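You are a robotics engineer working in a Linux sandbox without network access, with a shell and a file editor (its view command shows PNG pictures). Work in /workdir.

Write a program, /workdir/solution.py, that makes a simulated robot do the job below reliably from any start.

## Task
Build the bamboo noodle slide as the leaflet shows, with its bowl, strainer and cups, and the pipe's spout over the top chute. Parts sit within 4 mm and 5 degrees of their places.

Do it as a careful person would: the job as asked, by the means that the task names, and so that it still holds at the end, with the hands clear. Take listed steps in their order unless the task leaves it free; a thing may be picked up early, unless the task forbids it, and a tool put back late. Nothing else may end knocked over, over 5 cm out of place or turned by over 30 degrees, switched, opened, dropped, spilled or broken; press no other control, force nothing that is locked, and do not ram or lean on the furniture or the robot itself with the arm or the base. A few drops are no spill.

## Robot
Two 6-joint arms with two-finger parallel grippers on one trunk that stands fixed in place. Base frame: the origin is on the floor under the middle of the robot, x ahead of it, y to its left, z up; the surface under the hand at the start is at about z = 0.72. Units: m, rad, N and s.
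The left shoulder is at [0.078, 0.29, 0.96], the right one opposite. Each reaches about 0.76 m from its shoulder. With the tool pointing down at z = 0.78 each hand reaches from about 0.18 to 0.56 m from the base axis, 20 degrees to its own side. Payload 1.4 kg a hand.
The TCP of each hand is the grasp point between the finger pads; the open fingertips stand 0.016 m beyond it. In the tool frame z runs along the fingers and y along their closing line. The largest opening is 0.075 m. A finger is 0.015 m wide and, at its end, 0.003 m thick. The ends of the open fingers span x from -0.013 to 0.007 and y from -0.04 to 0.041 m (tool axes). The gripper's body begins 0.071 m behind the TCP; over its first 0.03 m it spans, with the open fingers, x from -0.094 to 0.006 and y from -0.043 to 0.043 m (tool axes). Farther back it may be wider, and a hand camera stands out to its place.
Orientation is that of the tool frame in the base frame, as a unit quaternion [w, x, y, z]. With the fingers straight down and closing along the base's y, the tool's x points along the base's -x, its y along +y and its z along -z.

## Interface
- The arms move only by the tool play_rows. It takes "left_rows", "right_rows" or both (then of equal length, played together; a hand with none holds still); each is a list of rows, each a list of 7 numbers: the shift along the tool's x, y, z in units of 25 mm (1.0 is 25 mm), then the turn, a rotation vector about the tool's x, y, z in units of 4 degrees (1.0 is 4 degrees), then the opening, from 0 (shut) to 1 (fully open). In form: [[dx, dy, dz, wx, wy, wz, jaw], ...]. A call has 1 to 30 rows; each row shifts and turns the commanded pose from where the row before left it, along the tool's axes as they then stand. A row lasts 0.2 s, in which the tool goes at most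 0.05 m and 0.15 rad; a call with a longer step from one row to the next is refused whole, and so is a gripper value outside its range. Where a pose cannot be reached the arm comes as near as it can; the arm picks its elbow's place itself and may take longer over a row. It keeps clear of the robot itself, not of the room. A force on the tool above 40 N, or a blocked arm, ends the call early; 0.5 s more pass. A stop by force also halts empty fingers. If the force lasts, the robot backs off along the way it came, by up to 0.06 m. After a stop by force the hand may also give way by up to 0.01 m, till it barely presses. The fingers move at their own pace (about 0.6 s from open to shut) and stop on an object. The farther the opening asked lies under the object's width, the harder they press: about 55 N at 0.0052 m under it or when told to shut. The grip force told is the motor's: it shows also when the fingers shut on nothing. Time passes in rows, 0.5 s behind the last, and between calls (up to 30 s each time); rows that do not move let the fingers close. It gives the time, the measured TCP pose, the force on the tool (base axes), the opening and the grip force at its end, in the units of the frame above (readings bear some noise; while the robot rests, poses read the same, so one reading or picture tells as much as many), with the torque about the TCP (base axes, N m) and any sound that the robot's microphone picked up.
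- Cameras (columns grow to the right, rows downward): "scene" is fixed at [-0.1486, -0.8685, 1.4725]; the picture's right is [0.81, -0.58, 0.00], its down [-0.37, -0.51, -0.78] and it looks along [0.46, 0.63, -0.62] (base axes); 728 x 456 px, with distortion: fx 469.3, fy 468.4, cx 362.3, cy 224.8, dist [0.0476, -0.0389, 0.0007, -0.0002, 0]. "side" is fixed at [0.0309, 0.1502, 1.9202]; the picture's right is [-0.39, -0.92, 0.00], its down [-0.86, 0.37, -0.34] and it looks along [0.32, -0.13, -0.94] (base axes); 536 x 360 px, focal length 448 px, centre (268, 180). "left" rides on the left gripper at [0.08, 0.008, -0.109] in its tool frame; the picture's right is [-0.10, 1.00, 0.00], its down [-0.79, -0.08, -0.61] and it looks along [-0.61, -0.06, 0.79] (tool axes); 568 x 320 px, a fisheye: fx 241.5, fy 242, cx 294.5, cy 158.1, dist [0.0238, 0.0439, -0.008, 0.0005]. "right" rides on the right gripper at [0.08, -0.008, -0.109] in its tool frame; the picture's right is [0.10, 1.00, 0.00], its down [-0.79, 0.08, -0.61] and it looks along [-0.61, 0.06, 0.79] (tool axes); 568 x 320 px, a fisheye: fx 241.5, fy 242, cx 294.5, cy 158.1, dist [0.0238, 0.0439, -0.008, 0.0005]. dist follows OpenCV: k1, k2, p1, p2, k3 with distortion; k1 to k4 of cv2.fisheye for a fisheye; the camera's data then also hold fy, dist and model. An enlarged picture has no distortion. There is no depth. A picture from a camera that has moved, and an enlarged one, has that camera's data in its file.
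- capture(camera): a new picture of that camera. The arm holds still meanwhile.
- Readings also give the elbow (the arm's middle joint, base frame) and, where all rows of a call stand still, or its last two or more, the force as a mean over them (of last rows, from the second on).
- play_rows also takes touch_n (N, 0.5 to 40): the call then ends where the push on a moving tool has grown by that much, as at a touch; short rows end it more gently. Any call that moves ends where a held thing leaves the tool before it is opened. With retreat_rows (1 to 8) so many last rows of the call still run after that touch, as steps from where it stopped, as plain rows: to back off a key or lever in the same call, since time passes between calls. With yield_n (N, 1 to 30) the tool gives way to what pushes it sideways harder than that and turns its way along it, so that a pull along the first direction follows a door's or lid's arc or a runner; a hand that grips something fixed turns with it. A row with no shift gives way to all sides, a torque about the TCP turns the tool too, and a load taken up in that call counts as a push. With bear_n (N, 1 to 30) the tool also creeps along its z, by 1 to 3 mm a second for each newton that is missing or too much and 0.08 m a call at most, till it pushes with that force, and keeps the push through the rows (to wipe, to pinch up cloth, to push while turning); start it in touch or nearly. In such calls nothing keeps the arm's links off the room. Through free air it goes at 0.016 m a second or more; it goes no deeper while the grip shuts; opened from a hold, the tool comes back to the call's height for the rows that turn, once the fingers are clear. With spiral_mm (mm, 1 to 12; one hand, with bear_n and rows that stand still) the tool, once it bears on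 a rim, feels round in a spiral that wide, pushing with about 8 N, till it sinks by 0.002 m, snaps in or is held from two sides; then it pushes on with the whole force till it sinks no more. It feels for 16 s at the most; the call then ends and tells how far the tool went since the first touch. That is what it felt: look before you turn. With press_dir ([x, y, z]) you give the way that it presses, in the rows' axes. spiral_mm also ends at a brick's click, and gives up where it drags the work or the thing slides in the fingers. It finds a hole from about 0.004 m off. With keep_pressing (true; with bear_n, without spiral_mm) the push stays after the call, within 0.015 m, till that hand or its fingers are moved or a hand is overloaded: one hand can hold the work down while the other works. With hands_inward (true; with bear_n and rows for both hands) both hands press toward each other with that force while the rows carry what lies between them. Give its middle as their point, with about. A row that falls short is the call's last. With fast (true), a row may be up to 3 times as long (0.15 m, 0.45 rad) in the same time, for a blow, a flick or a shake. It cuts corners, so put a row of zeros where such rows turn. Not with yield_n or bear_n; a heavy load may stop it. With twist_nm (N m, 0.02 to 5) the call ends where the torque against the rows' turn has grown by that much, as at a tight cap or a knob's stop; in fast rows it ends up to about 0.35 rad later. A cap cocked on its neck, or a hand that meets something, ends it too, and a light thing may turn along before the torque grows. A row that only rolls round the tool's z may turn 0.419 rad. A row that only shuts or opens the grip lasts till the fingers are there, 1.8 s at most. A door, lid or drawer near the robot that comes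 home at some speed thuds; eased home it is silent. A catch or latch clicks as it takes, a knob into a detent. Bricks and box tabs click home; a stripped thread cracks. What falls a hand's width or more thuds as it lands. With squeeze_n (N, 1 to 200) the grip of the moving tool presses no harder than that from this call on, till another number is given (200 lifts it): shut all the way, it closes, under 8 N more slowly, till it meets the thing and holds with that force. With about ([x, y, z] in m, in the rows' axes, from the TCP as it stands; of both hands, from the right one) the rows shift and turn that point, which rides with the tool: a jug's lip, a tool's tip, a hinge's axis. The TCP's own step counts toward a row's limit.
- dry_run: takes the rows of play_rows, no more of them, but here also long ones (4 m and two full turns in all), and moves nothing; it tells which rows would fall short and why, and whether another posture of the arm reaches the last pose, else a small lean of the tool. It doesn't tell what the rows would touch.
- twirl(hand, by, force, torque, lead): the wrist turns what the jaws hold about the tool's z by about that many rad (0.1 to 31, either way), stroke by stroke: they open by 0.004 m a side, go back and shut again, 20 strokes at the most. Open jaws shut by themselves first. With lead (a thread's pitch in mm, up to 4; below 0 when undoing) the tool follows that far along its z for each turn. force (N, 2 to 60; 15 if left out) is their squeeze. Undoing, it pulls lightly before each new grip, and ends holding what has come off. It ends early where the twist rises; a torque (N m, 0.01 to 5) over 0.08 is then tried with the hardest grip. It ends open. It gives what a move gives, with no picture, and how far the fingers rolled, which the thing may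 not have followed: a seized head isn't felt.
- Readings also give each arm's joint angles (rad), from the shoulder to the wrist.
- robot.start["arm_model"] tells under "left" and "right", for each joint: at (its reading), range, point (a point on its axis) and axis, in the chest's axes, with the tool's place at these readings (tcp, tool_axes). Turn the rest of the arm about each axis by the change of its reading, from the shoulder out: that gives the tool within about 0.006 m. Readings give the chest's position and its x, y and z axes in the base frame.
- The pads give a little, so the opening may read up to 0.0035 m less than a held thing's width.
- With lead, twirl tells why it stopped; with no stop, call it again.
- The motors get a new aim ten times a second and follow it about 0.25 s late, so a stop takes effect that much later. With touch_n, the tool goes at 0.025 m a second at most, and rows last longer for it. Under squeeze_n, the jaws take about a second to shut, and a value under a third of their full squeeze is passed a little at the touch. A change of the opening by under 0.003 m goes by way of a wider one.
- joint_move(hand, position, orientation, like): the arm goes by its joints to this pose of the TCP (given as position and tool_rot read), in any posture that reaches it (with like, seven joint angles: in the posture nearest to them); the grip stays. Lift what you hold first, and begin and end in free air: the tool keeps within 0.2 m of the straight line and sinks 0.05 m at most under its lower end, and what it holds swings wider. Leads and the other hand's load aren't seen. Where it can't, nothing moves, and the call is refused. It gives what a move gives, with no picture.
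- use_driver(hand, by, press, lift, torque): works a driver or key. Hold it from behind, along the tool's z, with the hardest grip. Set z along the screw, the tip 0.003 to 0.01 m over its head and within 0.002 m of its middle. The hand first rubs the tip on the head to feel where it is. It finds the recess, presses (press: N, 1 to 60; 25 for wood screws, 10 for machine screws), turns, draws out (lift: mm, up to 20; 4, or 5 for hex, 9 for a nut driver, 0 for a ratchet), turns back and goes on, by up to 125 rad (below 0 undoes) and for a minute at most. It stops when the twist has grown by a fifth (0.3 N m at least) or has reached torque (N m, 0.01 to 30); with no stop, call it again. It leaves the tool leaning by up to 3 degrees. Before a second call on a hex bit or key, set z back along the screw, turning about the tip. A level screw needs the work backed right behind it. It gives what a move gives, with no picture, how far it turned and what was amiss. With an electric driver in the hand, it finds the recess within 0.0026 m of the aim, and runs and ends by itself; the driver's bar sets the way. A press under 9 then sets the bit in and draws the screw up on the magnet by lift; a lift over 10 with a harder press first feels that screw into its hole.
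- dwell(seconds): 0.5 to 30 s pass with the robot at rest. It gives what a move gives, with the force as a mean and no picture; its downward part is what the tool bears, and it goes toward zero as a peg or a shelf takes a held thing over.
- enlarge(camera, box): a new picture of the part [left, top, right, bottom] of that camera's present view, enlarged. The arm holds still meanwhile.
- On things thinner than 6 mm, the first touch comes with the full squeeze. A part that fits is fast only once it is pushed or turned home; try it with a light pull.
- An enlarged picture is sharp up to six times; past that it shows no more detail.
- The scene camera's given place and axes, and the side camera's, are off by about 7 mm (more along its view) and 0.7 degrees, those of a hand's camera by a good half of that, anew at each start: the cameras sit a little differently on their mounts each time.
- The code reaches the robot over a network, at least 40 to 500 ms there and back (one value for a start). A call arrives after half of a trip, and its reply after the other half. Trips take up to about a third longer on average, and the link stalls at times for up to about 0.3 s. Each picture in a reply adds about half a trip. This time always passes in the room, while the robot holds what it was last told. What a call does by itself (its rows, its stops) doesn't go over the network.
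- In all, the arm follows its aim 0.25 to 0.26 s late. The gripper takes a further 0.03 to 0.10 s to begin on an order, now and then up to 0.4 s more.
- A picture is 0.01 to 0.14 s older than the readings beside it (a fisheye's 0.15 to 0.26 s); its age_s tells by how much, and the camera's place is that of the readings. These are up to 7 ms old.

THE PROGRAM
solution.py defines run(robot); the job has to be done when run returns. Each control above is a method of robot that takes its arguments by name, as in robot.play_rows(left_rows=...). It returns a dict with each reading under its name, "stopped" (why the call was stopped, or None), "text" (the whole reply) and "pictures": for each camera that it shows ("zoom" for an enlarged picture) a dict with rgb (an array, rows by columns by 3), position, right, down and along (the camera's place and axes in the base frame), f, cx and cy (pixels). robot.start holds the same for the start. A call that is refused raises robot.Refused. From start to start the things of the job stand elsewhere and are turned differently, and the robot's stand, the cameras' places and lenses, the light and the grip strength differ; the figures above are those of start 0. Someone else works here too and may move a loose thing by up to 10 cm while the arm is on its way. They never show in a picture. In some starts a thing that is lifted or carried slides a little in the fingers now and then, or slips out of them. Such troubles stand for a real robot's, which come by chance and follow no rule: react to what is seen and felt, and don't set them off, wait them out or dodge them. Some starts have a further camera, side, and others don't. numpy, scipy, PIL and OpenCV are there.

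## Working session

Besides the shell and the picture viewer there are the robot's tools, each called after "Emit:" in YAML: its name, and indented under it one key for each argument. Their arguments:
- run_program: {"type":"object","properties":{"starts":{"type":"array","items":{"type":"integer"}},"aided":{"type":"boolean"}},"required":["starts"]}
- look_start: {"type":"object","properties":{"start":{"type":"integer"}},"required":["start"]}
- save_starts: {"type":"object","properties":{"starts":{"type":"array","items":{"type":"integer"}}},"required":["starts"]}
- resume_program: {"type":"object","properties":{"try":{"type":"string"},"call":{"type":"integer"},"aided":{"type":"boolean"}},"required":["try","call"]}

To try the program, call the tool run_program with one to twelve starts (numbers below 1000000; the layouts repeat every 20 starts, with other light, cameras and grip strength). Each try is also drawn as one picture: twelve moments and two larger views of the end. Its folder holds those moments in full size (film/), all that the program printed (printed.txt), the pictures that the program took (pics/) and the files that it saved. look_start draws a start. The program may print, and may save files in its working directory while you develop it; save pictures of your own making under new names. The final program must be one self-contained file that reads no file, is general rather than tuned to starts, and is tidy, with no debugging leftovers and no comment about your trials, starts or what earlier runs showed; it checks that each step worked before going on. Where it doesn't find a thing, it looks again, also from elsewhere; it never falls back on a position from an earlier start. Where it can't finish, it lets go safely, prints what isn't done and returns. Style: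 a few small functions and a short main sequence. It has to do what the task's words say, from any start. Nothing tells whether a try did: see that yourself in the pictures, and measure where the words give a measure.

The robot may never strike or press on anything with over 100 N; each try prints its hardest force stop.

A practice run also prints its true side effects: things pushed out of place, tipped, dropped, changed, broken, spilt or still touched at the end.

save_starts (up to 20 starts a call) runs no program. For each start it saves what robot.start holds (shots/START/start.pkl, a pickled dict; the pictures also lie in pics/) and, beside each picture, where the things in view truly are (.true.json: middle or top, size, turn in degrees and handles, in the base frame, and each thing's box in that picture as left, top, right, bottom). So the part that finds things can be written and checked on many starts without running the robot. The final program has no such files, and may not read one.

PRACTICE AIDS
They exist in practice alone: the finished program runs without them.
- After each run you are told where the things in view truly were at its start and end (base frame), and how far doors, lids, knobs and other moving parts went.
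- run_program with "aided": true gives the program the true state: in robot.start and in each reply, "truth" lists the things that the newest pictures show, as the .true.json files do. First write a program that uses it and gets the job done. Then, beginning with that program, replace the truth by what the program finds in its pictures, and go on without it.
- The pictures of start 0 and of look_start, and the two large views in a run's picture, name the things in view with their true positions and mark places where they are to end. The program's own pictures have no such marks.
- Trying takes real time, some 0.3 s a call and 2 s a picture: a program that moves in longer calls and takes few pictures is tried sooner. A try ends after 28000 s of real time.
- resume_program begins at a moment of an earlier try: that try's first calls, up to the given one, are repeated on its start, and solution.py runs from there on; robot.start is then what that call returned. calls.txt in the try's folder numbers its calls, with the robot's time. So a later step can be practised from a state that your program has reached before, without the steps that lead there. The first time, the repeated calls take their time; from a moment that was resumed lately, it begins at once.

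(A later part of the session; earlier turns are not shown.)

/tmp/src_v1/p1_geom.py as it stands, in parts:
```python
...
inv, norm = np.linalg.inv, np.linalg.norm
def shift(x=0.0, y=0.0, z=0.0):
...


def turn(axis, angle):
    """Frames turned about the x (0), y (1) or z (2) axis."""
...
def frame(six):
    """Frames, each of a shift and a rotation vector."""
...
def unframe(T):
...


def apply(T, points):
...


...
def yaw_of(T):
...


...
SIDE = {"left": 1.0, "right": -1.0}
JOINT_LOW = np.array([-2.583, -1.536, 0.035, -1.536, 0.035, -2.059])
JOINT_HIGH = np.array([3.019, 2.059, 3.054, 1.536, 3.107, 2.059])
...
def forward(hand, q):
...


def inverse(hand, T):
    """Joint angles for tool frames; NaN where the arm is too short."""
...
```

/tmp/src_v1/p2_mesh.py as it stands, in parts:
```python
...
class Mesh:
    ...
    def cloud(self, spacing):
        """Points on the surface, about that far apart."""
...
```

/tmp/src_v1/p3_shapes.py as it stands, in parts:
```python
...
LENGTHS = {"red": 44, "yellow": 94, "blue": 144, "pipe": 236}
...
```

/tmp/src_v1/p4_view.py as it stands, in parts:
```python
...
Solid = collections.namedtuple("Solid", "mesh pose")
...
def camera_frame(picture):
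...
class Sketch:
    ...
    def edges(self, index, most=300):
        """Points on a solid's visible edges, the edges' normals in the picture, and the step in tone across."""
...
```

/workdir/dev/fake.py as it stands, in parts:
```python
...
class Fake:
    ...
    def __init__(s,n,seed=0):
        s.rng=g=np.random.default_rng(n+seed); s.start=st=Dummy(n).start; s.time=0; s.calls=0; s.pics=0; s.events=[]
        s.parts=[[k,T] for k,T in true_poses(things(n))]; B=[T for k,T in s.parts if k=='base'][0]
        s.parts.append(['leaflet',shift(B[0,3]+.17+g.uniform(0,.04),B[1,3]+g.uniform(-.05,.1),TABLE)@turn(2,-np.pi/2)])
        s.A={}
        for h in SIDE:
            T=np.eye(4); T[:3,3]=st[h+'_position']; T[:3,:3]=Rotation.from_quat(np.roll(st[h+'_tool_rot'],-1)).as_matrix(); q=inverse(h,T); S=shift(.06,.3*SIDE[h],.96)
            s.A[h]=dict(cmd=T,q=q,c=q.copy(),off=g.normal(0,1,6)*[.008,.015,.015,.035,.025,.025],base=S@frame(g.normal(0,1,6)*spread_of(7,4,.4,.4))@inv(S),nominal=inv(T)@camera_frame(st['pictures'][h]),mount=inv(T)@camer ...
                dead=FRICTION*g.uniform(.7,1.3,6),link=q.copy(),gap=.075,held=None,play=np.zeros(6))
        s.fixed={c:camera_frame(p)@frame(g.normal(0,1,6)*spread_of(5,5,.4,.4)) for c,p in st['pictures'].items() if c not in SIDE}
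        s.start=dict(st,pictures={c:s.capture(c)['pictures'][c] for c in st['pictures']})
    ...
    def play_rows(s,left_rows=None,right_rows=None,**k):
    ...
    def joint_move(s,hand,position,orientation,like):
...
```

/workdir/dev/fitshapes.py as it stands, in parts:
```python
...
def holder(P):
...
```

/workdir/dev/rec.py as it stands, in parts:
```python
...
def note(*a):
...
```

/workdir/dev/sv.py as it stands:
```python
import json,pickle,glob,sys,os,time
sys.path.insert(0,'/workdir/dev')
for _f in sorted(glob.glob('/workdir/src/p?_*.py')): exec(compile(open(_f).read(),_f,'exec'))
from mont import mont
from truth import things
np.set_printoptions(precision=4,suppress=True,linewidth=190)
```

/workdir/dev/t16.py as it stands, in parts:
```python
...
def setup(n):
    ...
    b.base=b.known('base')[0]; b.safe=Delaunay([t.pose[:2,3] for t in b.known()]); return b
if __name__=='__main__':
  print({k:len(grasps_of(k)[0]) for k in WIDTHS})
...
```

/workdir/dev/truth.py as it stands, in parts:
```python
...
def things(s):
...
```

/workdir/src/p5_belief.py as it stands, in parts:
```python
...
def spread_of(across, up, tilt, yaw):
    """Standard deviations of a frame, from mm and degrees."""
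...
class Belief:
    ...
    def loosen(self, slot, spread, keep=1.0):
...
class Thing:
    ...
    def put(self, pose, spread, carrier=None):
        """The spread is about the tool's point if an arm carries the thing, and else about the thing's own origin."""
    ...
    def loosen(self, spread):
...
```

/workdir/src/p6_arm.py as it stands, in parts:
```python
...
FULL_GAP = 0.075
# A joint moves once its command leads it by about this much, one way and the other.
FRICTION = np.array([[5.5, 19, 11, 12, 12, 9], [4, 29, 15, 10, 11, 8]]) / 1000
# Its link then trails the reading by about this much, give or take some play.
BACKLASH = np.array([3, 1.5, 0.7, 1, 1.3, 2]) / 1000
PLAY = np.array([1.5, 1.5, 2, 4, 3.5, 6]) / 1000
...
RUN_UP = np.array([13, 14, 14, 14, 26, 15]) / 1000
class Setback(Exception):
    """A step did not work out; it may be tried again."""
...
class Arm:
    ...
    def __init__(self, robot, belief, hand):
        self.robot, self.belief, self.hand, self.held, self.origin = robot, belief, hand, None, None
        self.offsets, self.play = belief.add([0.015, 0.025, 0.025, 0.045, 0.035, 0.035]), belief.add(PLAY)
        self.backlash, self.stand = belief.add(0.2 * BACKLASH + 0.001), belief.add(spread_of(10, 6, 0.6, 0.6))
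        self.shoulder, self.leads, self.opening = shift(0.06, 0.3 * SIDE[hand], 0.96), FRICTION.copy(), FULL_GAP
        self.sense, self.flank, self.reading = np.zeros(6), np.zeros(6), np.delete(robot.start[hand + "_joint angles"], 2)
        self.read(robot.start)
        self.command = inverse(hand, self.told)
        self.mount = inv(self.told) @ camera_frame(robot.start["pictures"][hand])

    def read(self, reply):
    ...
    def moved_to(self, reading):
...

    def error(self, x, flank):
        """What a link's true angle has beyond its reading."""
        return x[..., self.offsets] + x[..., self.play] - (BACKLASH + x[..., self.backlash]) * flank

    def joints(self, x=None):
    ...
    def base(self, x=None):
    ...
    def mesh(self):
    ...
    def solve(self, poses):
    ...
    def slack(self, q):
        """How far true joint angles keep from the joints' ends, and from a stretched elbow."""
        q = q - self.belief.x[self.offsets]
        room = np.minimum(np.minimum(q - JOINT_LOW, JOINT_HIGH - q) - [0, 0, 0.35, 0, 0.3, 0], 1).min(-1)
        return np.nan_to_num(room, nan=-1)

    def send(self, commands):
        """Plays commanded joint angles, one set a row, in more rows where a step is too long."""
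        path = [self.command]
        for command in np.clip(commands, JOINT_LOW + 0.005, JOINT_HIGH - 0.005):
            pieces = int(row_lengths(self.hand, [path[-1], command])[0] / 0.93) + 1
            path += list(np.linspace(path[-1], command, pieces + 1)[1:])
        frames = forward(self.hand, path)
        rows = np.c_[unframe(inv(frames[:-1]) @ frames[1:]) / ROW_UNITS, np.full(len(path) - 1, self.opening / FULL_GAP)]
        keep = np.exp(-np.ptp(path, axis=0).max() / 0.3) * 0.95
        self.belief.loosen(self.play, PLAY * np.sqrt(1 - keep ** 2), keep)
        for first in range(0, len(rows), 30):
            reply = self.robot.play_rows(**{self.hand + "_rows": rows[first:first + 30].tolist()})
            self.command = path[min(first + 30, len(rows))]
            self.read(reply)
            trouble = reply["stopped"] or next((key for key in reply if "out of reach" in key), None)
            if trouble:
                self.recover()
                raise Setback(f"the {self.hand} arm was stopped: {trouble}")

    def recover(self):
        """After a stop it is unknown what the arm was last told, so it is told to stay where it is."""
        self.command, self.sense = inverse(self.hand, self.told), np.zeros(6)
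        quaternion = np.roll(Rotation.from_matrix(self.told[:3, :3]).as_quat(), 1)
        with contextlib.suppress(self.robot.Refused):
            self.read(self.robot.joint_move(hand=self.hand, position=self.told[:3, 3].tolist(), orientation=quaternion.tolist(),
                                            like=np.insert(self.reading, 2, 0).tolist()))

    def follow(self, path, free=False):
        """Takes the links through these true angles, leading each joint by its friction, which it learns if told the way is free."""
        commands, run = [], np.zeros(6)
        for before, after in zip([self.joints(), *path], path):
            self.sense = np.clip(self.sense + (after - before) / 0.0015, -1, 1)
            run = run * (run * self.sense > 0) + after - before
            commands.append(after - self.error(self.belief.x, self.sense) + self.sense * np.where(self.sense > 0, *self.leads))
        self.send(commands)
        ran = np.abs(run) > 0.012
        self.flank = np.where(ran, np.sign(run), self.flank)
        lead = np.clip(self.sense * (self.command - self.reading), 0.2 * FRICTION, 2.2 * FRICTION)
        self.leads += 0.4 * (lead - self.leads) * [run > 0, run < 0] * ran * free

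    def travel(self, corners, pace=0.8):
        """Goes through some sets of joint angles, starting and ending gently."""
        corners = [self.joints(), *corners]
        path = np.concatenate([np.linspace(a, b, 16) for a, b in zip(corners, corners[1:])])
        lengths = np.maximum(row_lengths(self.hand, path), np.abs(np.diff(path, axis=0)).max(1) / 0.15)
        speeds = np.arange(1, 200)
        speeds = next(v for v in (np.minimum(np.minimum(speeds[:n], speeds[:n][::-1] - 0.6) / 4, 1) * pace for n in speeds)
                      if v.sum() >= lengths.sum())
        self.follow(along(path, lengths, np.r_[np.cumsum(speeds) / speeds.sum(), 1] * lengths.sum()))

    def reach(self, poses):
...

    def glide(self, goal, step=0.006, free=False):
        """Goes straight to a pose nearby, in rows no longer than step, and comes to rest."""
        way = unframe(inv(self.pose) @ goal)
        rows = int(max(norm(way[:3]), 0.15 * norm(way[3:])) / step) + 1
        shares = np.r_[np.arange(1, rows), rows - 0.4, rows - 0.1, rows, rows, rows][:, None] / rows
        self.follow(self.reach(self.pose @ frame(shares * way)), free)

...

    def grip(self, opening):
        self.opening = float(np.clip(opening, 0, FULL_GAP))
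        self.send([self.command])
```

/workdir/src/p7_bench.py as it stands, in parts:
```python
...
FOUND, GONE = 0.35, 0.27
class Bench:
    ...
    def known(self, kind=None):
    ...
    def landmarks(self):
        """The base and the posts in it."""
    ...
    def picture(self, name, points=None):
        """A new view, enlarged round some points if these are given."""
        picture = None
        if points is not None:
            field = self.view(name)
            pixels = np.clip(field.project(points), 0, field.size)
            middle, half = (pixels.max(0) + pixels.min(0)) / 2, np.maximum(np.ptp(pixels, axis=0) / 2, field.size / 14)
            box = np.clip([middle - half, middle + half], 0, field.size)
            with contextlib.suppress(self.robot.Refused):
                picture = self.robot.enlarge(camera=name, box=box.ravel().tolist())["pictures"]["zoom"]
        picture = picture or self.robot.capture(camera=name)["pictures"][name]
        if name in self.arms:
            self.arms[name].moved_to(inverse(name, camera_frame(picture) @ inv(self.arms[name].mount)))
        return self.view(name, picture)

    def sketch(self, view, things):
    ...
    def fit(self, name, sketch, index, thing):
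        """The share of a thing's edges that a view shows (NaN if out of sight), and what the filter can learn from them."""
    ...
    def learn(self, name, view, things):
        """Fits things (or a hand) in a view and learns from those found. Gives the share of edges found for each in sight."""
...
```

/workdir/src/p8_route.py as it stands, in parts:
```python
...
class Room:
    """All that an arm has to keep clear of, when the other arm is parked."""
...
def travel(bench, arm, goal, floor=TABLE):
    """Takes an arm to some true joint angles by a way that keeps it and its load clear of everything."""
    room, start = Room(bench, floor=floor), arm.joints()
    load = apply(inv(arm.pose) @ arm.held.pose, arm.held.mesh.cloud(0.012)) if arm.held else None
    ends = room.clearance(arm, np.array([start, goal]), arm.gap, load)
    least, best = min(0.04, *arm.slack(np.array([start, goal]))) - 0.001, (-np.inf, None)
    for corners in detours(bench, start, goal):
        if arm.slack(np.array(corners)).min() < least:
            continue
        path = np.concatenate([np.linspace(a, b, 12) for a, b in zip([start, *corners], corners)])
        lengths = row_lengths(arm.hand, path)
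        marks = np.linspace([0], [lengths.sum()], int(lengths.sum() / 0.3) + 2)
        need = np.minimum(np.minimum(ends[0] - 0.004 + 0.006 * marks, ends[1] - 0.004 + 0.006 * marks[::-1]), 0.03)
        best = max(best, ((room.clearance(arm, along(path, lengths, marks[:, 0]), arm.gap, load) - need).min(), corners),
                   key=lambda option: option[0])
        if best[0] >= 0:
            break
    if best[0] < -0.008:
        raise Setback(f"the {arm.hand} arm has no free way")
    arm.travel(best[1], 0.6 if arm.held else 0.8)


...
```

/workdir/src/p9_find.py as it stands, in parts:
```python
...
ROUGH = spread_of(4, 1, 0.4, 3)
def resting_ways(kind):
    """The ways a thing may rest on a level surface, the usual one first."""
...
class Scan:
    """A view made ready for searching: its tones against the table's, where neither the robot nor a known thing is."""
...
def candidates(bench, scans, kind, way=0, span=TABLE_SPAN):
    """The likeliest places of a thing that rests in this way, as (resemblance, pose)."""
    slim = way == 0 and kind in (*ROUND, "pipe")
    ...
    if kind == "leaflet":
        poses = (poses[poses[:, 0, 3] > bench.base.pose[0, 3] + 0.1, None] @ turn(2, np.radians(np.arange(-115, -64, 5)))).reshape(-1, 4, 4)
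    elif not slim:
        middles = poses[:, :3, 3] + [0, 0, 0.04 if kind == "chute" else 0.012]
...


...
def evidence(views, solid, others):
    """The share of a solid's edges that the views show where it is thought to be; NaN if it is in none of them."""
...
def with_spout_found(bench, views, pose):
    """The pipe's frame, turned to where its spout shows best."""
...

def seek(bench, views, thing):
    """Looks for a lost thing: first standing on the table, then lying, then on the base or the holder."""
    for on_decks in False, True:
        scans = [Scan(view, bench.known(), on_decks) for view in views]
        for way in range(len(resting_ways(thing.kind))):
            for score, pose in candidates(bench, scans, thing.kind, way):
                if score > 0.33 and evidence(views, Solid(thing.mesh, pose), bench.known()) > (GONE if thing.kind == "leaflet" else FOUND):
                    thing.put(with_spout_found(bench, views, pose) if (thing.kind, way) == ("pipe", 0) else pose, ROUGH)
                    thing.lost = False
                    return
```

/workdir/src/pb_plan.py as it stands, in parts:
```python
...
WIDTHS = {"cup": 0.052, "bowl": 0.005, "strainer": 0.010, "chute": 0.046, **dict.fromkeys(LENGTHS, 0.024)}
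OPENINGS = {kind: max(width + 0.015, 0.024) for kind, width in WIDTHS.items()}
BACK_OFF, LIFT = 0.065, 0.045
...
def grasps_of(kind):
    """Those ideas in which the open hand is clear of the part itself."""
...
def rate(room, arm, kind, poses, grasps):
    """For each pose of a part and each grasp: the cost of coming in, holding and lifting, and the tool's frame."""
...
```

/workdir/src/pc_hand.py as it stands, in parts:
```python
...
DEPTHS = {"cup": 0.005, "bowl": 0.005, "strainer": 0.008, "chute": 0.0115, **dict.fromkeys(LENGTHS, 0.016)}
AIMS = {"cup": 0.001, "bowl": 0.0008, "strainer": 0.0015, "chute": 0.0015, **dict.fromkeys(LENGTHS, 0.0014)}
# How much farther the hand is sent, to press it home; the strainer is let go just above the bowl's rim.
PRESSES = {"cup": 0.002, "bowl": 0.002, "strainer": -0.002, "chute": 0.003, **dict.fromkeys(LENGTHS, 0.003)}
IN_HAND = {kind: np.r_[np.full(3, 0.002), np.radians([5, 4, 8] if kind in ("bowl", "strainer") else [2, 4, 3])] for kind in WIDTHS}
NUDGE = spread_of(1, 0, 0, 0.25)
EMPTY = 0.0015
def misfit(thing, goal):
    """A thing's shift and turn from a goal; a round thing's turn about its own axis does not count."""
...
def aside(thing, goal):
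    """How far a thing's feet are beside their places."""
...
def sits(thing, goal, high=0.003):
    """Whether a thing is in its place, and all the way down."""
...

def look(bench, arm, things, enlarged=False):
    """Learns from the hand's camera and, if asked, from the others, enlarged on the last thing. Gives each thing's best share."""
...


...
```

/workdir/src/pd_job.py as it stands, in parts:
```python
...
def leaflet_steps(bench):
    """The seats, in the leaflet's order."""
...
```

```bash
cd /workdir; python - <<'E'
p='/workdir/src/p6_arm.py'; s=open(p).read()
s=s.replace('''# A joint moves once its command leads it by about this much, one way and the other.
FRICTION = np.array([[5.5, 19, 11, 12, 12, 9], [4, 29, 15, 10, 11, 8]]) / 1000
''','''# A joint moves once its command leads it by about this much.
FRICTION = np.array([6.5, 22, 14, 14, 11.5, 12]) / 1000
''')
s=s.replace('''        self.shoulder, self.leads, self.opening = shift(0.06, 0.3 * SIDE[hand], 0.96), FRICTION.copy(), FULL_GAP
        self.sense, self.flank, self.reading = np.zeros(6), np.zeros(6), np.delete(robot.start[hand + "_joint angles"], 2)
''','''        self.shoulder, self.opening = shift(0.06, 0.3 * SIDE[hand], 0.96), FULL_GAP
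        self.sense, self.flank, self.ran, self.bias, self.doubt = np.zeros((5, 6))
        self.friction, self.reading = FRICTION, np.delete(robot.start[hand + "_joint angles"], 2)
''')
s=s.replace('''    def error(self, x, flank):''','''    def seen_from(self, camera):
        """Reads the joints off the place told for the hand's camera. Those that last ran freely show what lead they need."""
        reading = inverse(self.hand, camera @ inv(self.mount))
        if np.isfinite(reading).all():
            self.moved_to(reading)
            gain = self.ran * self.doubt / (self.doubt + 0.003 ** 2)
            lesson = gain * np.clip(self.command - reading - self.bias - self.sense * self.friction, -0.03, 0.03)
            self.friction = np.clip(self.friction + 0.2 * self.sense * lesson, 0.6 * FRICTION, 2 * FRICTION)
            self.bias, self.doubt, self.ran = self.bias + 0.8 * lesson, self.doubt * (1 - gain), np.zeros(6)

    def error(self, x, flank):''')
old=s[s.index('        keep = np.exp(-np.ptp'):s.index('    def travel(self')]
new='''        keep = np.exp(-np.ptp(path, axis=0).max() / 0.3) * 0.95
        self.belief.loosen(self.play, PLAY * np.sqrt(1 - keep ** 2), keep)
        self.bias, self.doubt = self.bias * (0.6 + 0.42 * keep), 0.007 ** 2 + (self.doubt - 0.007 ** 2) * keep
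        self.ran = np.zeros(6)
        for first in range(0, len(rows), 30):
            reply = self.robot.play_rows(**{self.hand + "_rows": rows[first:first + 30].tolist()})
            self.command = path[min(first + 30, len(rows))]
            self.read(reply)
            trouble = reply["stopped"] or next((key for key in reply if "out of reach" in key), None)
            if trouble:
                self.sense = np.zeros(6)
                self.reset(self.reading)
                raise Setback(f"the {self.hand} arm was stopped: {trouble}")

    def reset(self, command):
        """Tells the arm a command outright: rows only add to it, so it drifts, and after a stop it is unknown."""
        self.command, T = command, forward(self.hand, command)
        quaternion = np.roll(Rotation.from_matrix(T[:3, :3]).as_quat(), 1)
        with contextlib.suppress(self.robot.Refused):
            self.read(self.robot.joint_move(hand=self.hand, position=T[:3, 3].tolist(), orientation=quaternion.tolist(),
                                            like=np.insert(command, 2, 0).tolist()))

    def follow(self, path, free=False):
        """Takes the links through these true angles, one set a row, leading each joint by its friction."""
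        commands, run = [], np.zeros(6)
        for before, after in zip([self.joints(), *path], path):
            self.sense = np.clip(self.sense + (after - before) / 0.0015, -1, 1)
            run = run * (run * self.sense > 0) + after - before
            commands.append(after - self.error(self.belief.x, self.sense) + self.bias + self.sense * self.friction)
        self.send(commands)
        self.flank, self.ran = np.where(np.abs(run) > 0.012, np.sign(run), self.flank), (np.abs(run) > 0.012) * free

'''
s=s.replace(old,new)
old=s[s.index('    def glide(self'):s.index('    def grip(self')]
new='''    def straight(self, goal, step):
        """Joint angles along the straight way to a pose, in rows no longer than step that end gently."""
        way = unframe(inv(self.pose) @ goal)
        rows = int(max(norm(way[:3]), 0.15 * norm(way[3:])) / step) + 1
        return self.reach(self.pose @ frame(np.r_[np.arange(1, rows), rows - 0.4, rows - 0.1, rows][:, None] / rows * way))

    def glide(self, goal, step=0.006):
        self.follow(self.straight(goal, step))

    def run_up(self, goal, side):
        """Comes to rest at a pose nearby in free air, from that side and with all joints running."""
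        end, start = self.reach(np.array([goal, shift(*0.01 * side) @ goal]))
        way = np.where((start < end) & [0, 1, 1, 1, 0, 0], -1, 1) * np.maximum(np.abs(start - end), RUN_UP)
        first = self.straight(self.base() @ forward(self.hand, end + way), 0.012)
        self.follow([*first, *(end + np.outer([0.8, 0.6, 0.42, 0.26, 0.13, 0.04, 0, 0], way))], free=True)

'''
s=s.replace(old,new)
s=s.replace("room = np.minimum(np.minimum(q - JOINT_LOW, JOINT_HIGH - q) - [0, 0, 0.35, 0, 0.3, 0], 1).min(-1)\n        return np.nan_to_num(room, nan=-1)",
"room = (np.minimum(q - JOINT_LOW, JOINT_HIGH - q) - [0, 0, 0.35, 0, 0.3, 0]) * [1, 1, 0.5, 1, 1, 1]\n        return np.nan_to_num(room.min(-1), nan=-1)")
open(p,'w').write(s)

p='/workdir/src/p7_bench.py'; s=open(p).read()
s=s.replace("self.arms[name].moved_to(inverse(name, camera_frame(picture) @ inv(self.arms[name].mount)))","self.arms[name].seen_from(camera_frame(picture))")
open(p,'w').write(s)

p='/workdir/src/pc_hand.py'; s=open(p).read()
s=s.replace('''AIMS = {"cup": 0.001, "bowl": 0.0008, "strainer": 0.0015, "chute": 0.0015, **dict.fromkeys(LENGTHS, 0.0014)}''','''AIMS = {"cup": 0.0014, "bowl": 0.0012, "strainer": 0.002, "chute": 0.0018, **dict.fromkeys(LENGTHS, 0.0018)}''')
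s=s[:s.index('def look(')]+'''def look_closer(bench, things, but=None):
    """Learns from the two cameras that show the last of some things best, enlarged on it. Gives each thing's best share."""
    points = np.concatenate([apply(things[-1].pose @ shift(dx, dy, dz), things[-1].mesh.cloud(0.02))
                             for dx, dy, dz in itertools.product((-0.04, 0.04), (-0.04, 0.04), (-0.04, 0.01))])
    shown = {name: len(bench.sketch(bench.view(name), things[-1:]).edges(0)[0]) for name in bench.cameras if name != but}
    best = collections.defaultdict(float)
    for name in sorted((name for name in shown if shown[name] > 12), key=lambda name: (name in SIDE, -shown[name]))[:2]:
        for thing, share in bench.learn(name, bench.picture(name, points), things).items():
            best[thing] = max(share, best[thing])
    return best


def look(bench, arm, things, sure=lambda: True, view=None):
    """Learns from the hand's camera, and from others unless that makes sure. Gives whether the first and the last thing show."""
    shares = collections.defaultdict(float, bench.learn(arm.hand, view or bench.picture(arm.hand), things))
    ends = things[0], things[-1]
    closer = shares if min(shares[thing] for thing in ends) > FOUND and sure() else look_closer(bench, things, arm.hand)
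    return min(max(shares[thing], closer[thing]) for thing in ends) > FOUND


def find_in_hand(bench, arm, landmarks=()):
    """Finds how the part sits between the fingers, where it may have slid."""
    thing, view = arm.held, bench.picture(arm.hand)
    spread, held, tries = IN_HAND[thing.kind], inv(arm.pose) @ thing.pose, []
    for slide in [np.zeros(6), *bench.dice.normal(0, spread * [2, 1, 2, 1, 2.5, 1], (40, 6))]:
        thing.put(arm.pose @ frame(slide) @ held, spread, arm)
        share = np.nan_to_num(bench.fit(arm.hand, bench.sketch(view, [thing]), 0, thing)[0])
        tries.append((share - 0.015 * norm(slide / spread), slide))
        if max(score for score, _ in tries) > max(0.66 - 0.02 * len(tries), 0.45):
            break
    thing.put(arm.pose @ frame(max(tries, key=lambda one: one[0])[1]) @ held, spread, arm)
    note("in hand", thing, len(tries), tries[0][0], max(t[0] for t in tries))
    if not look(bench, arm, [*landmarks, thing], view=view):
        raise Setback(f"the {thing.kind} or the base does not show where it should be")
    note("slid", unframe(inv(arm.pose) @ thing.pose @ inv(held)))


def pick(bench, arm, thing, grasp):
    arm.reset(arm.command)
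    arm.opening = OPENINGS[thing.kind]
    travel(bench, arm, arm.solve(thing.pose @ grasp @ shift(z=-BACK_OFF)))
    for tries in range(4):
        if not look(bench, arm, [thing]):
            raise Setback(f"the {thing.kind} is not where it was")
        near = thing.pose @ grasp @ shift(z=-0.028)
        if tries == 3 or (tries and norm((inv(near) @ arm.pose)[:2, 3]) < 0.003):
            break
        arm.run_up(near, -near[:3, 2])
    arm.glide(thing.pose @ grasp)
    note("at grasp", unframe(inv(thing.pose @ grasp) @ arm.pose))
    arm.grip(0)
    if arm.gap < EMPTY or abs(arm.gap - WIDTHS[thing.kind]) > 0.007:
        raise Setback(f"the {thing.kind} was not caught")
    arm.held, arm.origin = thing, thing.pose
    thing.put(thing.pose, IN_HAND[thing.kind], arm)
    note("gap", arm.gap)
    arm.glide(shift(z=LIFT) @ arm.pose, 0.005)
    find_in_hand(bench, arm)


def tool_for(arm, goal, height):
    """The tool's frame that has the held part this high over a goal."""
    return shift(z=height) @ goal @ inv(arm.held.pose) @ arm.pose


def carry(bench, arm, goals):
    """Takes the held part over the easiest of some goals, and gives that one. A round part's frame is turned to match it."""
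    thing, grasp = arm.held, inv(arm.held.pose) @ arm.pose
    costs, tools = rate(Room(bench), arm, thing.kind, shift(z=0.006) @ goals, grasp[None])
    if not np.isfinite(costs).any():
        raise Setback(f"the {thing.kind} sits badly in the hand")
    goal, tool = goals[costs.argmin()], tools[costs.argmin(), 0]
    thing.offset = thing.offset @ turn(2, -yaw_of(inv(goal) @ tool @ inv(grasp)))
    travel(bench, arm, arm.solve(tool_for(arm, goal, LIFT)))
    return goal


def withdraw(arm, opening):
    arm.grip(opening)
    arm.glide(arm.pose @ shift(z=-BACK_OFF), 0.008)


def release(arm, goal, carrier=None):
    thing, arm.held = arm.held, None
    thing.put(goal @ turn(2, yaw_of(inv(goal) @ thing.pose)), spread_of(2, 2, 2, 2), carrier)
    withdraw(arm, OPENINGS[thing.kind])


def set_down(bench, arm, goals):
    """Puts the held part on the table, to be taken anew."""
    thing, goal = arm.held, carry(bench, arm, goals)
    with contextlib.suppress(Setback):
        find_in_hand(bench, arm)
    arm.run_up(tool_for(arm, goal, 0.014), Z)
    look(bench, arm, [thing])
    arm.glide(tool_for(arm, goal, -0.003), 0.003)
    note("set", thing, misfit(thing, goal), arm.force)
    release(arm, goal)
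    if not look(bench, arm, [thing]):
        raise Setback(f"the {thing.kind} did not stay where it was put")
    note("released", thing, misfit(thing, goal))


def aim(bench, arm, seat):
    """Holds the part just over its seat, by what the cameras show."""
    thing = arm.held
    for tries in range(6):
        arm.run_up(tool_for(arm, seat.pose, DEPTHS[seat.kind] + (0.006 if tries else 0.011)), Z)
        if not look(bench, arm, [*bench.landmarks(), thing], sure=lambda: tries > 0):
            raise Setback(f"the {seat.kind} or the base does not show where it should be")
        note("ran up", thing, misfit(thing, seat.pose), arm.bias * 1e3 + 0j, arm.friction * 1e3 + 0j)
        if aside(thing, seat.pose) < AIMS[seat.kind] * (1 + tries / 6) and norm(misfit(thing, seat.pose)[3:]) < np.radians(1.5):
            return


def lower(bench, arm, seat):
    """Sinks the part into its seat. Gives whether it is home."""
    thing, press = arm.held, PRESSES[seat.kind]

    def home():
        return sits(thing, seat.pose, 0.003 + max(-2 * press, 0))

    arm.glide(shift(z=-press - misfit(thing, seat.pose)[2]) @ arm.pose, 0.0025)
    note("lowered", thing, misfit(thing, seat.pose), arm.force)
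    thing.loosen(IN_HAND[seat.kind] / 2)
    bench.base.loosen(NUDGE)
    seen = look(bench, arm, [*bench.landmarks(), thing], sure=home)
    note("seen down", thing, misfit(thing, seat.pose))
    return seen and home()


def insert(bench, arm, seat):
    """Puts the held part into its seat."""
    thing = arm.held
    carry(bench, arm, seat.pose[None])
    for _ in range(4):
        bench.base.loosen(NUDGE)
        find_in_hand(bench, arm, bench.landmarks())
        aim(bench, arm, seat)
        if lower(bench, arm, seat):
            break
        arm.glide(shift(z=DEPTHS[seat.kind] + 0.018 - misfit(thing, seat.pose)[2]) @ arm.pose, 0.004)
    else:
        raise Setback(f"the {seat.kind} does not go into its seat")
    release(arm, seat.pose, bench.base)
    if not look(bench, arm, [*bench.landmarks(), thing], sure=lambda: sits(thing, seat.pose, 0.002)) or not sits(thing, seat.pose):
        raise Setback(f"the {seat.kind} does not sit right")
    note("released", thing, misfit(thing, seat.pose))
    if seat.kind in LENGTHS:
        thing.put(seat.pose @ turn(2, yaw_of(inv(seat.pose) @ thing.pose)), spread_of(0.3, 0.2, 0.2, 1), bench.base)


'''
open(p,'w').write(s)

p='/workdir/src/p8_route.py'; s=open(p).read()
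s=s.replace("    room, start = Room(bench, floor=floor), arm.joints()\n","    room, start, opening = Room(bench, floor=floor), arm.joints(), max(arm.gap, arm.opening)\n")
s=s.replace("np.array([start, goal]), arm.gap, load)","np.array([start, goal]), opening, load)").replace("marks[:, 0]), arm.gap, load)","marks[:, 0]), opening, load)")
open(p,'w').write(s)

p='/workdir/src/p9_find.py'; s=open(p).read()
s=s.replace('''        poses = (poses[poses[:, 0, 3] > bench.base.pose[0, 3] + 0.1, None] @ turn(2, np.radians(np.arange(-115, -64, 5)))).reshape(-1, 4, 4)
''','''        behind = (np.abs(poses[:, :2, 3] - bench.base.pose[:2, 3] - (0.25, 0)) < (0.11, 0.3)).all(1)
        poses = (poses[behind, None] @ turn(2, np.radians(np.arange(-115, -64, 5)))).reshape(-1, 4, 4)
''')
old=s[s.index('def seek('):]
new='''def seek(bench, views, thing):
    """Looks for a lost thing: first standing on the table, then lying, then on the base or the holder."""
    least = (0.2, 0.2) if thing.kind == "leaflet" else (0.33, FOUND)
    for on_decks in False, True:
        scans = [Scan(view, bench.known(), on_decks) for view in views]
        for way in range(len(resting_ways(thing.kind))):
            for score, pose in candidates(bench, scans, thing.kind, way):
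                if score > least[0] and evidence(views, Solid(thing.mesh, pose), bench.known()) > least[1]:
                    thing.put(with_spout_found(bench, views, pose) if (thing.kind, way) == ("pipe", 0) else pose, ROUGH)
                    thing.lost = False
                    return


'''
s=s.replace(old,new)
open(p,'w').write(s)
p='/workdir/dev/fake.py'; s=open(p).read()
s=s.replace("dead=FRICTION*g.uniform(.7,1.3,6)","dead=np.array([FRICTION,FRICTION])*g.uniform(.7,1.3,(2,6))")
open(p,'w').write(s)
E
cd dev; OMP_NUM_THREADS=1 timeout 570 python t17.py 2; grep -v " see " /tmp/f2/notes.txt | grep -E "SETB|Error|line" | cut -c1-170;  grep -c "ran up" /tmp/f2/notes.txt
```

```text
Setback: the strainer does not sit right
Setback: the pipe sits badly in the hand
The slide is built.
2 sim 708 calls 220 pics 197 wall 168 []
115 194s SETBACK the strainer does not sit right
367 606s SETBACK the pipe sits badly in the hand
20
```

```bash
cd /workdir/dev; cat > t23.py <<'E'
from t16 import *
import sv
def upto(n,count):
    b=setup(n); seats=leaflet_steps(b)
    for s in seats[:count]:
        c=[th for th in b.known(s.kind) if th not in [o.thing for o in seats]]
        th=min(c,key=lambda t:abs(t.pose[2,2]-1)*9+t.pose[0,3]); th.put(s.pose,np.zeros(6))
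    s=seats[count]; return b,s,[th for th in b.known(s.kind) if th not in [o.thing for o in seats]]
if __name__=='__main__':
  for a in sys.argv[1:]:
    n,count=map(int,a.split(':')); b,s,ths=upto(n,count); th=ths[0]; room=Room(b,[th]); G,C=grasps_of(th.kind)
    print(a,th.kind,'at',th.pose[:3,3],'z',th.pose[:3,2].round(2),'goal',s.pose[:3,3],'leaflet',b.known('leaflet')[0].pose[:2,3])
    for arm in b.arms.values():
        r,tools=rate(room,arm,th.kind,np.array([th.pose,s.pose]),G)
        for e in (0,1):
            k=(r[e]+C).argmin(); print('  ',arm.hand,'from' if e==0 else 'to  ',np.isfinite(r[e]).sum(),'%.1f'%(r[e]+C)[k],'pt',(G[k][:3,3]*1e3).round(),'toolz',tools[e,k][:3,2].round(2),'q',arm.solve(tools[e,k]).round(2))
        print('   both %.1f'%(r.sum(0)+C).min())
E
OMP_NUM_THREADS=1 python t23.py 3:12 18:12 8:5 14:5 4:13 9:13 4:11
```

```text
3:12 chute at [0.595 0.231 0.72 ] z [0. 0. 1.] goal [ 0.6608 -0.0783  0.883 ] leaflet [ 0.7594 -0.1195]
   left from 67 0.8 pt [-22.   0.  48.] toolz [ 0.5  -0.01 -0.87] q [0.14 0.87 1.5  0.26 1.63 0.11]
   left to   0 inf pt [-99.  -2.  52.] toolz [-0.45  0.48 -0.75] q [0.44  nan  nan  nan 1.82 1.99]
   both inf
   right from 1 9.3 pt [-58.   2.  48.] toolz [ 0.87  0.23 -0.43] q [0.93 1.53 0.51 0.08 2.16 0.92]
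   right to   0 inf pt [-99.  -2.  52.] toolz [-0.45  0.48 -0.75] q [ 0.39   nan   nan   nan  0.9  -1.18]
   both inf
18:12 chute at [0.545 0.158 0.72 ] z [0. 0. 1.] goal [ 0.6648 -0.0623  0.883 ] leaflet [ 0.776  -0.0314]
   left from 45 0.8 pt [-18.  -0.  48.] toolz [ 0.5   0.   -0.87] q [0.3  0.89 1.44 0.3  1.72 0.26]
   left to   0 inf pt [-99.  -2.  52.] toolz [-0.45  0.48 -0.75] q [0.42  nan  nan  nan 1.83 1.98]
   both inf
   right from 3 4.9 pt [61. -1. 39.] toolz [ 0.71  0.18 -0.68] q [0.89 1.16 1.08 0.19 2.02 0.83]
   right to   0 inf pt [-99.  -2.  52.] toolz [-0.45  0.48 -0.75] q [ 0.41   nan   nan   nan  0.9  -1.16]
   both inf
8:5 red at [ 0.67  -0.434  0.734] z [0. 0. 1.] goal [ 0.4869 -0.1686  0.739 ] leaflet [ 0.7231 -0.0159]
   left from 0 inf pt [ 2. -0. 35.] toolz [ 0.94 -0.34 -0.  ] q [ 0.98   nan   nan   nan  2.2  -0.  ]
   left to   4 1.3 pt [ 3.  0. 37.] toolz [ 0.36 -0.61 -0.71] q [ 0.8   1.14  1.04  0.19  1.41 -0.16]
   both inf
   right from 0 inf pt [ 2. -0. 35.] toolz [ 0.94 -0.34 -0.  ] q [-0.17  1.27  1.65 -1.35  1.75  0.  ]
   right to   16 1.0 pt [ 2.  0. 39.] toolz [-0. -0. -1.] q [ 0.39  0.92  1.31  0.91  1.57 -1.2 ]
   both inf
14:5 red at [ 0.448  -0.3011  0.732 ] z [ 0.07 -1.    0.  ] goal [ 0.473  -0.1437  0.739 ] leaflet [ 0.7302 -0.0859]
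   left from 0 inf pt [ 2. -0. 35.] toolz [-1.   -0.07 -0.  ] q [ 0.87   nan   nan   nan  0.63 -1.57]
   left to   6 1.3 pt [ 3.  0. 37.] toolz [ 0.61 -0.35 -0.71] q [0.87 1.03 1.25 0.1  1.81 0.25]
   both inf
   right from 0 inf pt [ 2. -0. 35.] toolz [-1.   -0.07 -0.  ] q [-0.12   nan   nan   nan  1.76  1.57]
   right to   16 1.0 pt [ 2.  0. 39.] toolz [-0. -0. -1.] q [ 0.45  0.91  1.33  0.91  1.57 -1.12]
   both inf
4:13 pipe at [ 0.6959 -0.3691  0.72  ] z [0. 0. 1.] goal [0.6477 0.1759 0.739 ] leaflet [0.7797 0.0267]
   left from 0 inf pt [  2.   1. 227.] toolz [ 0.42  0.91 -0.  ] q [0.97  nan  nan  nan 2.61 3.14]
   left to   1 9.7 pt [ -0.  -0. 154.] toolz [ 0.24 -0.66 -0.71] q [-0.03  1.17  0.7   0.97  0.83  2.01]
   both inf
   right from 12 1.1 pt [  2.  -2. 229.] toolz [ 0.86  0.08 -0.5 ] q [-0.15  0.78  1.19  0.14  1.36 -0.12]
   right to   0 inf pt [  2.   1. 227.] toolz [-0.34  0.94 -0.  ] q [ 0.46   nan   nan   nan  0.11 -0.  ]
   both inf
9:13 pipe at [ 0.6769 -0.2689  0.72  ] z [0. 0. 1.] goal [0.6318 0.2057 0.739 ] leaflet [0.7518 0.027 ]
   left from 0 inf pt [  2.   1. 227.] toolz [ 0.84  0.54 -0.  ] q [0.95  nan  nan  nan 3.09 0.  ]
   left to   0 inf pt [  2.   1. 227.] toolz [-0.29  0.96 -0.  ] q [0.39  nan  nan  nan 2.45 3.14]
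   both inf
   right from 18 1.0 pt [  3.  -0. 229.] toolz [ 0.84  0.19 -0.5 ] q [ 0.01  0.68  1.36  0.06  1.38 -0.11]
   right to   0 inf pt [  2.   1. 227.] toolz [-0.29  0.96 -0.  ] q [ 0.51   nan   nan   nan  0.21 -0.  ]
   both inf
4:11 blue at [ 0.606 -0.327  0.734] z [0. 0. 1.] goal [ 0.6477 -0.0209  0.739 ] leaflet [0.7797 0.0267]
   left from 0 inf pt [  2.  -0. 135.] toolz [ 0.02  1.   -0.  ] q [0.97  nan  nan  nan 2.19 3.14]
   left to   0 inf pt [  2.  -0. 135.] toolz [-0.  1. -0.] q [0.69  nan  nan  nan 2.45 3.14]
   both inf
   right from 48 0.8 pt [  2.   0. 123.] toolz [ 0.48 -0.14 -0.87] q [-0.03  0.84  1.16  0.63  1.7   0.22]
   right to   0 inf pt [  2.  -0. 135.] toolz [-0.  1. -0.] q [ 0.19  1.46  0.64 -0.53  0.19 -0.  ]
   both inf
```

```bash
cd /workdir; wc -l src/*.py dev/*.py; cat dev/build.sh; cat dev/rec.py
```

```text
   111 src/p1_geom.py
    60 src/p2_mesh.py
   160 src/p3_shapes.py
   192 src/p4_view.py
    64 src/p5_belief.py
   171 src/p6_arm.py
    74 src/p7_bench.py
    91 src/p8_route.py
   168 src/p9_find.py
    92 src/pa_survey.py
    83 src/pb_plan.py
   182 src/pc_hand.py
   127 src/pd_job.py
    51 dev/ba.py
    13 dev/cam.py
    18 dev/drift.py
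    21 dev/dv.py
    41 dev/exp1.py
    46 dev/exp2.py
    39 dev/exp3.py
    68 dev/fake.py
    10 dev/fake0.py
    75 dev/fitshapes.py
    13 dev/fs2.py
    19 dev/fs3.py
    27 dev/fs4.py
    38 dev/kin.py
    25 dev/leads.py
    19 dev/m_exp4.py
     0 dev/m_full.py
     5 dev/m_survey.py
    14 dev/mont.py
   105 dev/p1_geom.py
    57 dev/p2_mesh.py
    16 dev/p3_shapes.py
   132 dev/p4_view.py
    32 dev/rec.py
    14 dev/rect.py
    17 dev/rp.py
     7 dev/showlog.py
     6 dev/sv.py
    38 dev/t1.py
    12 dev/t10.py
    11 dev/t11.py
     6 dev/t12.py
    13 dev/t13.py
    12 dev/t14.py
    24 dev/t15.py
    19 dev/t16.py
     8 dev/t17.py
    14 dev/t18.py
    12 dev/t19.py
    17 dev/t2.py
    17 dev/t20.py
    16 dev/t21.py
    19 dev/t22.py
    17 dev/t23.py
    39 dev/t3.py
    20 dev/t3b.py
    16 dev/t4.py
    13 dev/t5.py
     9 dev/t6.py
    17 dev/t7.py
    11 dev/t8.py
    36 dev/t9.py
    13 dev/truth.py
  2932 total
#!/bin/bash
cd /workdir; export LC_ALL=C; cat src/p?_*.py "$@" > solution.py; python -c "import solution" && wc -l solution.py


import pickle, time, traceback
class Recorder:
    def __init__(self, robot): self.robot, self.start, self.Refused, self.log = robot, robot.start, robot.Refused, [('start', {}, robot.start)]
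    def __getattr__(self, name):
        def call(**k):
            try: r = getattr(self.robot, name)(**k)
            except self.Refused as e: self.log.append((name, k, str(e))); raise
            self.log.append((name, k, r)); return r
        return call
NOTES, REC = [], []
def _show(a):
    if isinstance(a, Thing): return a.kind
    if isinstance(a, np.ndarray) and a.dtype == complex: return str(a.real.round().astype(int))
    if isinstance(a, np.ndarray) and a.shape == (6,): return '[%.1f %.1f %.1f | %.1f %.1f %.1f]' % (*(a[:3] * 1e3), *np.degrees(a[3:]))
    if isinstance(a, np.ndarray): return str(a.round(3 if abs(a).max() < 1 else 1))
    return '%.3g' % a if isinstance(a, (float, np.floating)) else str(a)
def note(*a):
    log = REC[0].log if REC else []
    NOTES.append('%d %.0fs ' % (len(log) - 1, next((r['time'] for _, _, r in log[::-1] if isinstance(r, dict) and 'time' in r), 0)) + ' '.join(map(_show, a)))
_learn = Bench.learn
def _traced(self, name, view, things):
    shares = _learn(self, name, view, things)
    note('   see', name, *('%s %.2f' % (getattr(t, 'kind', 'hand'), v) for t, v in shares.items()))
    return shares
Bench.learn = _traced
def run(robot):
    rec = Recorder(robot); REC[:] = [rec]; NOTES.clear()
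    try: main(rec)
    except Exception: note(traceback.format_exc()); print(traceback.format_exc()[-400:])
    finally: pickle.dump(rec.log, open('log.pkl', 'wb')); open('notes.txt', 'w').write('\n'.join(NOTES) + '\n')
```

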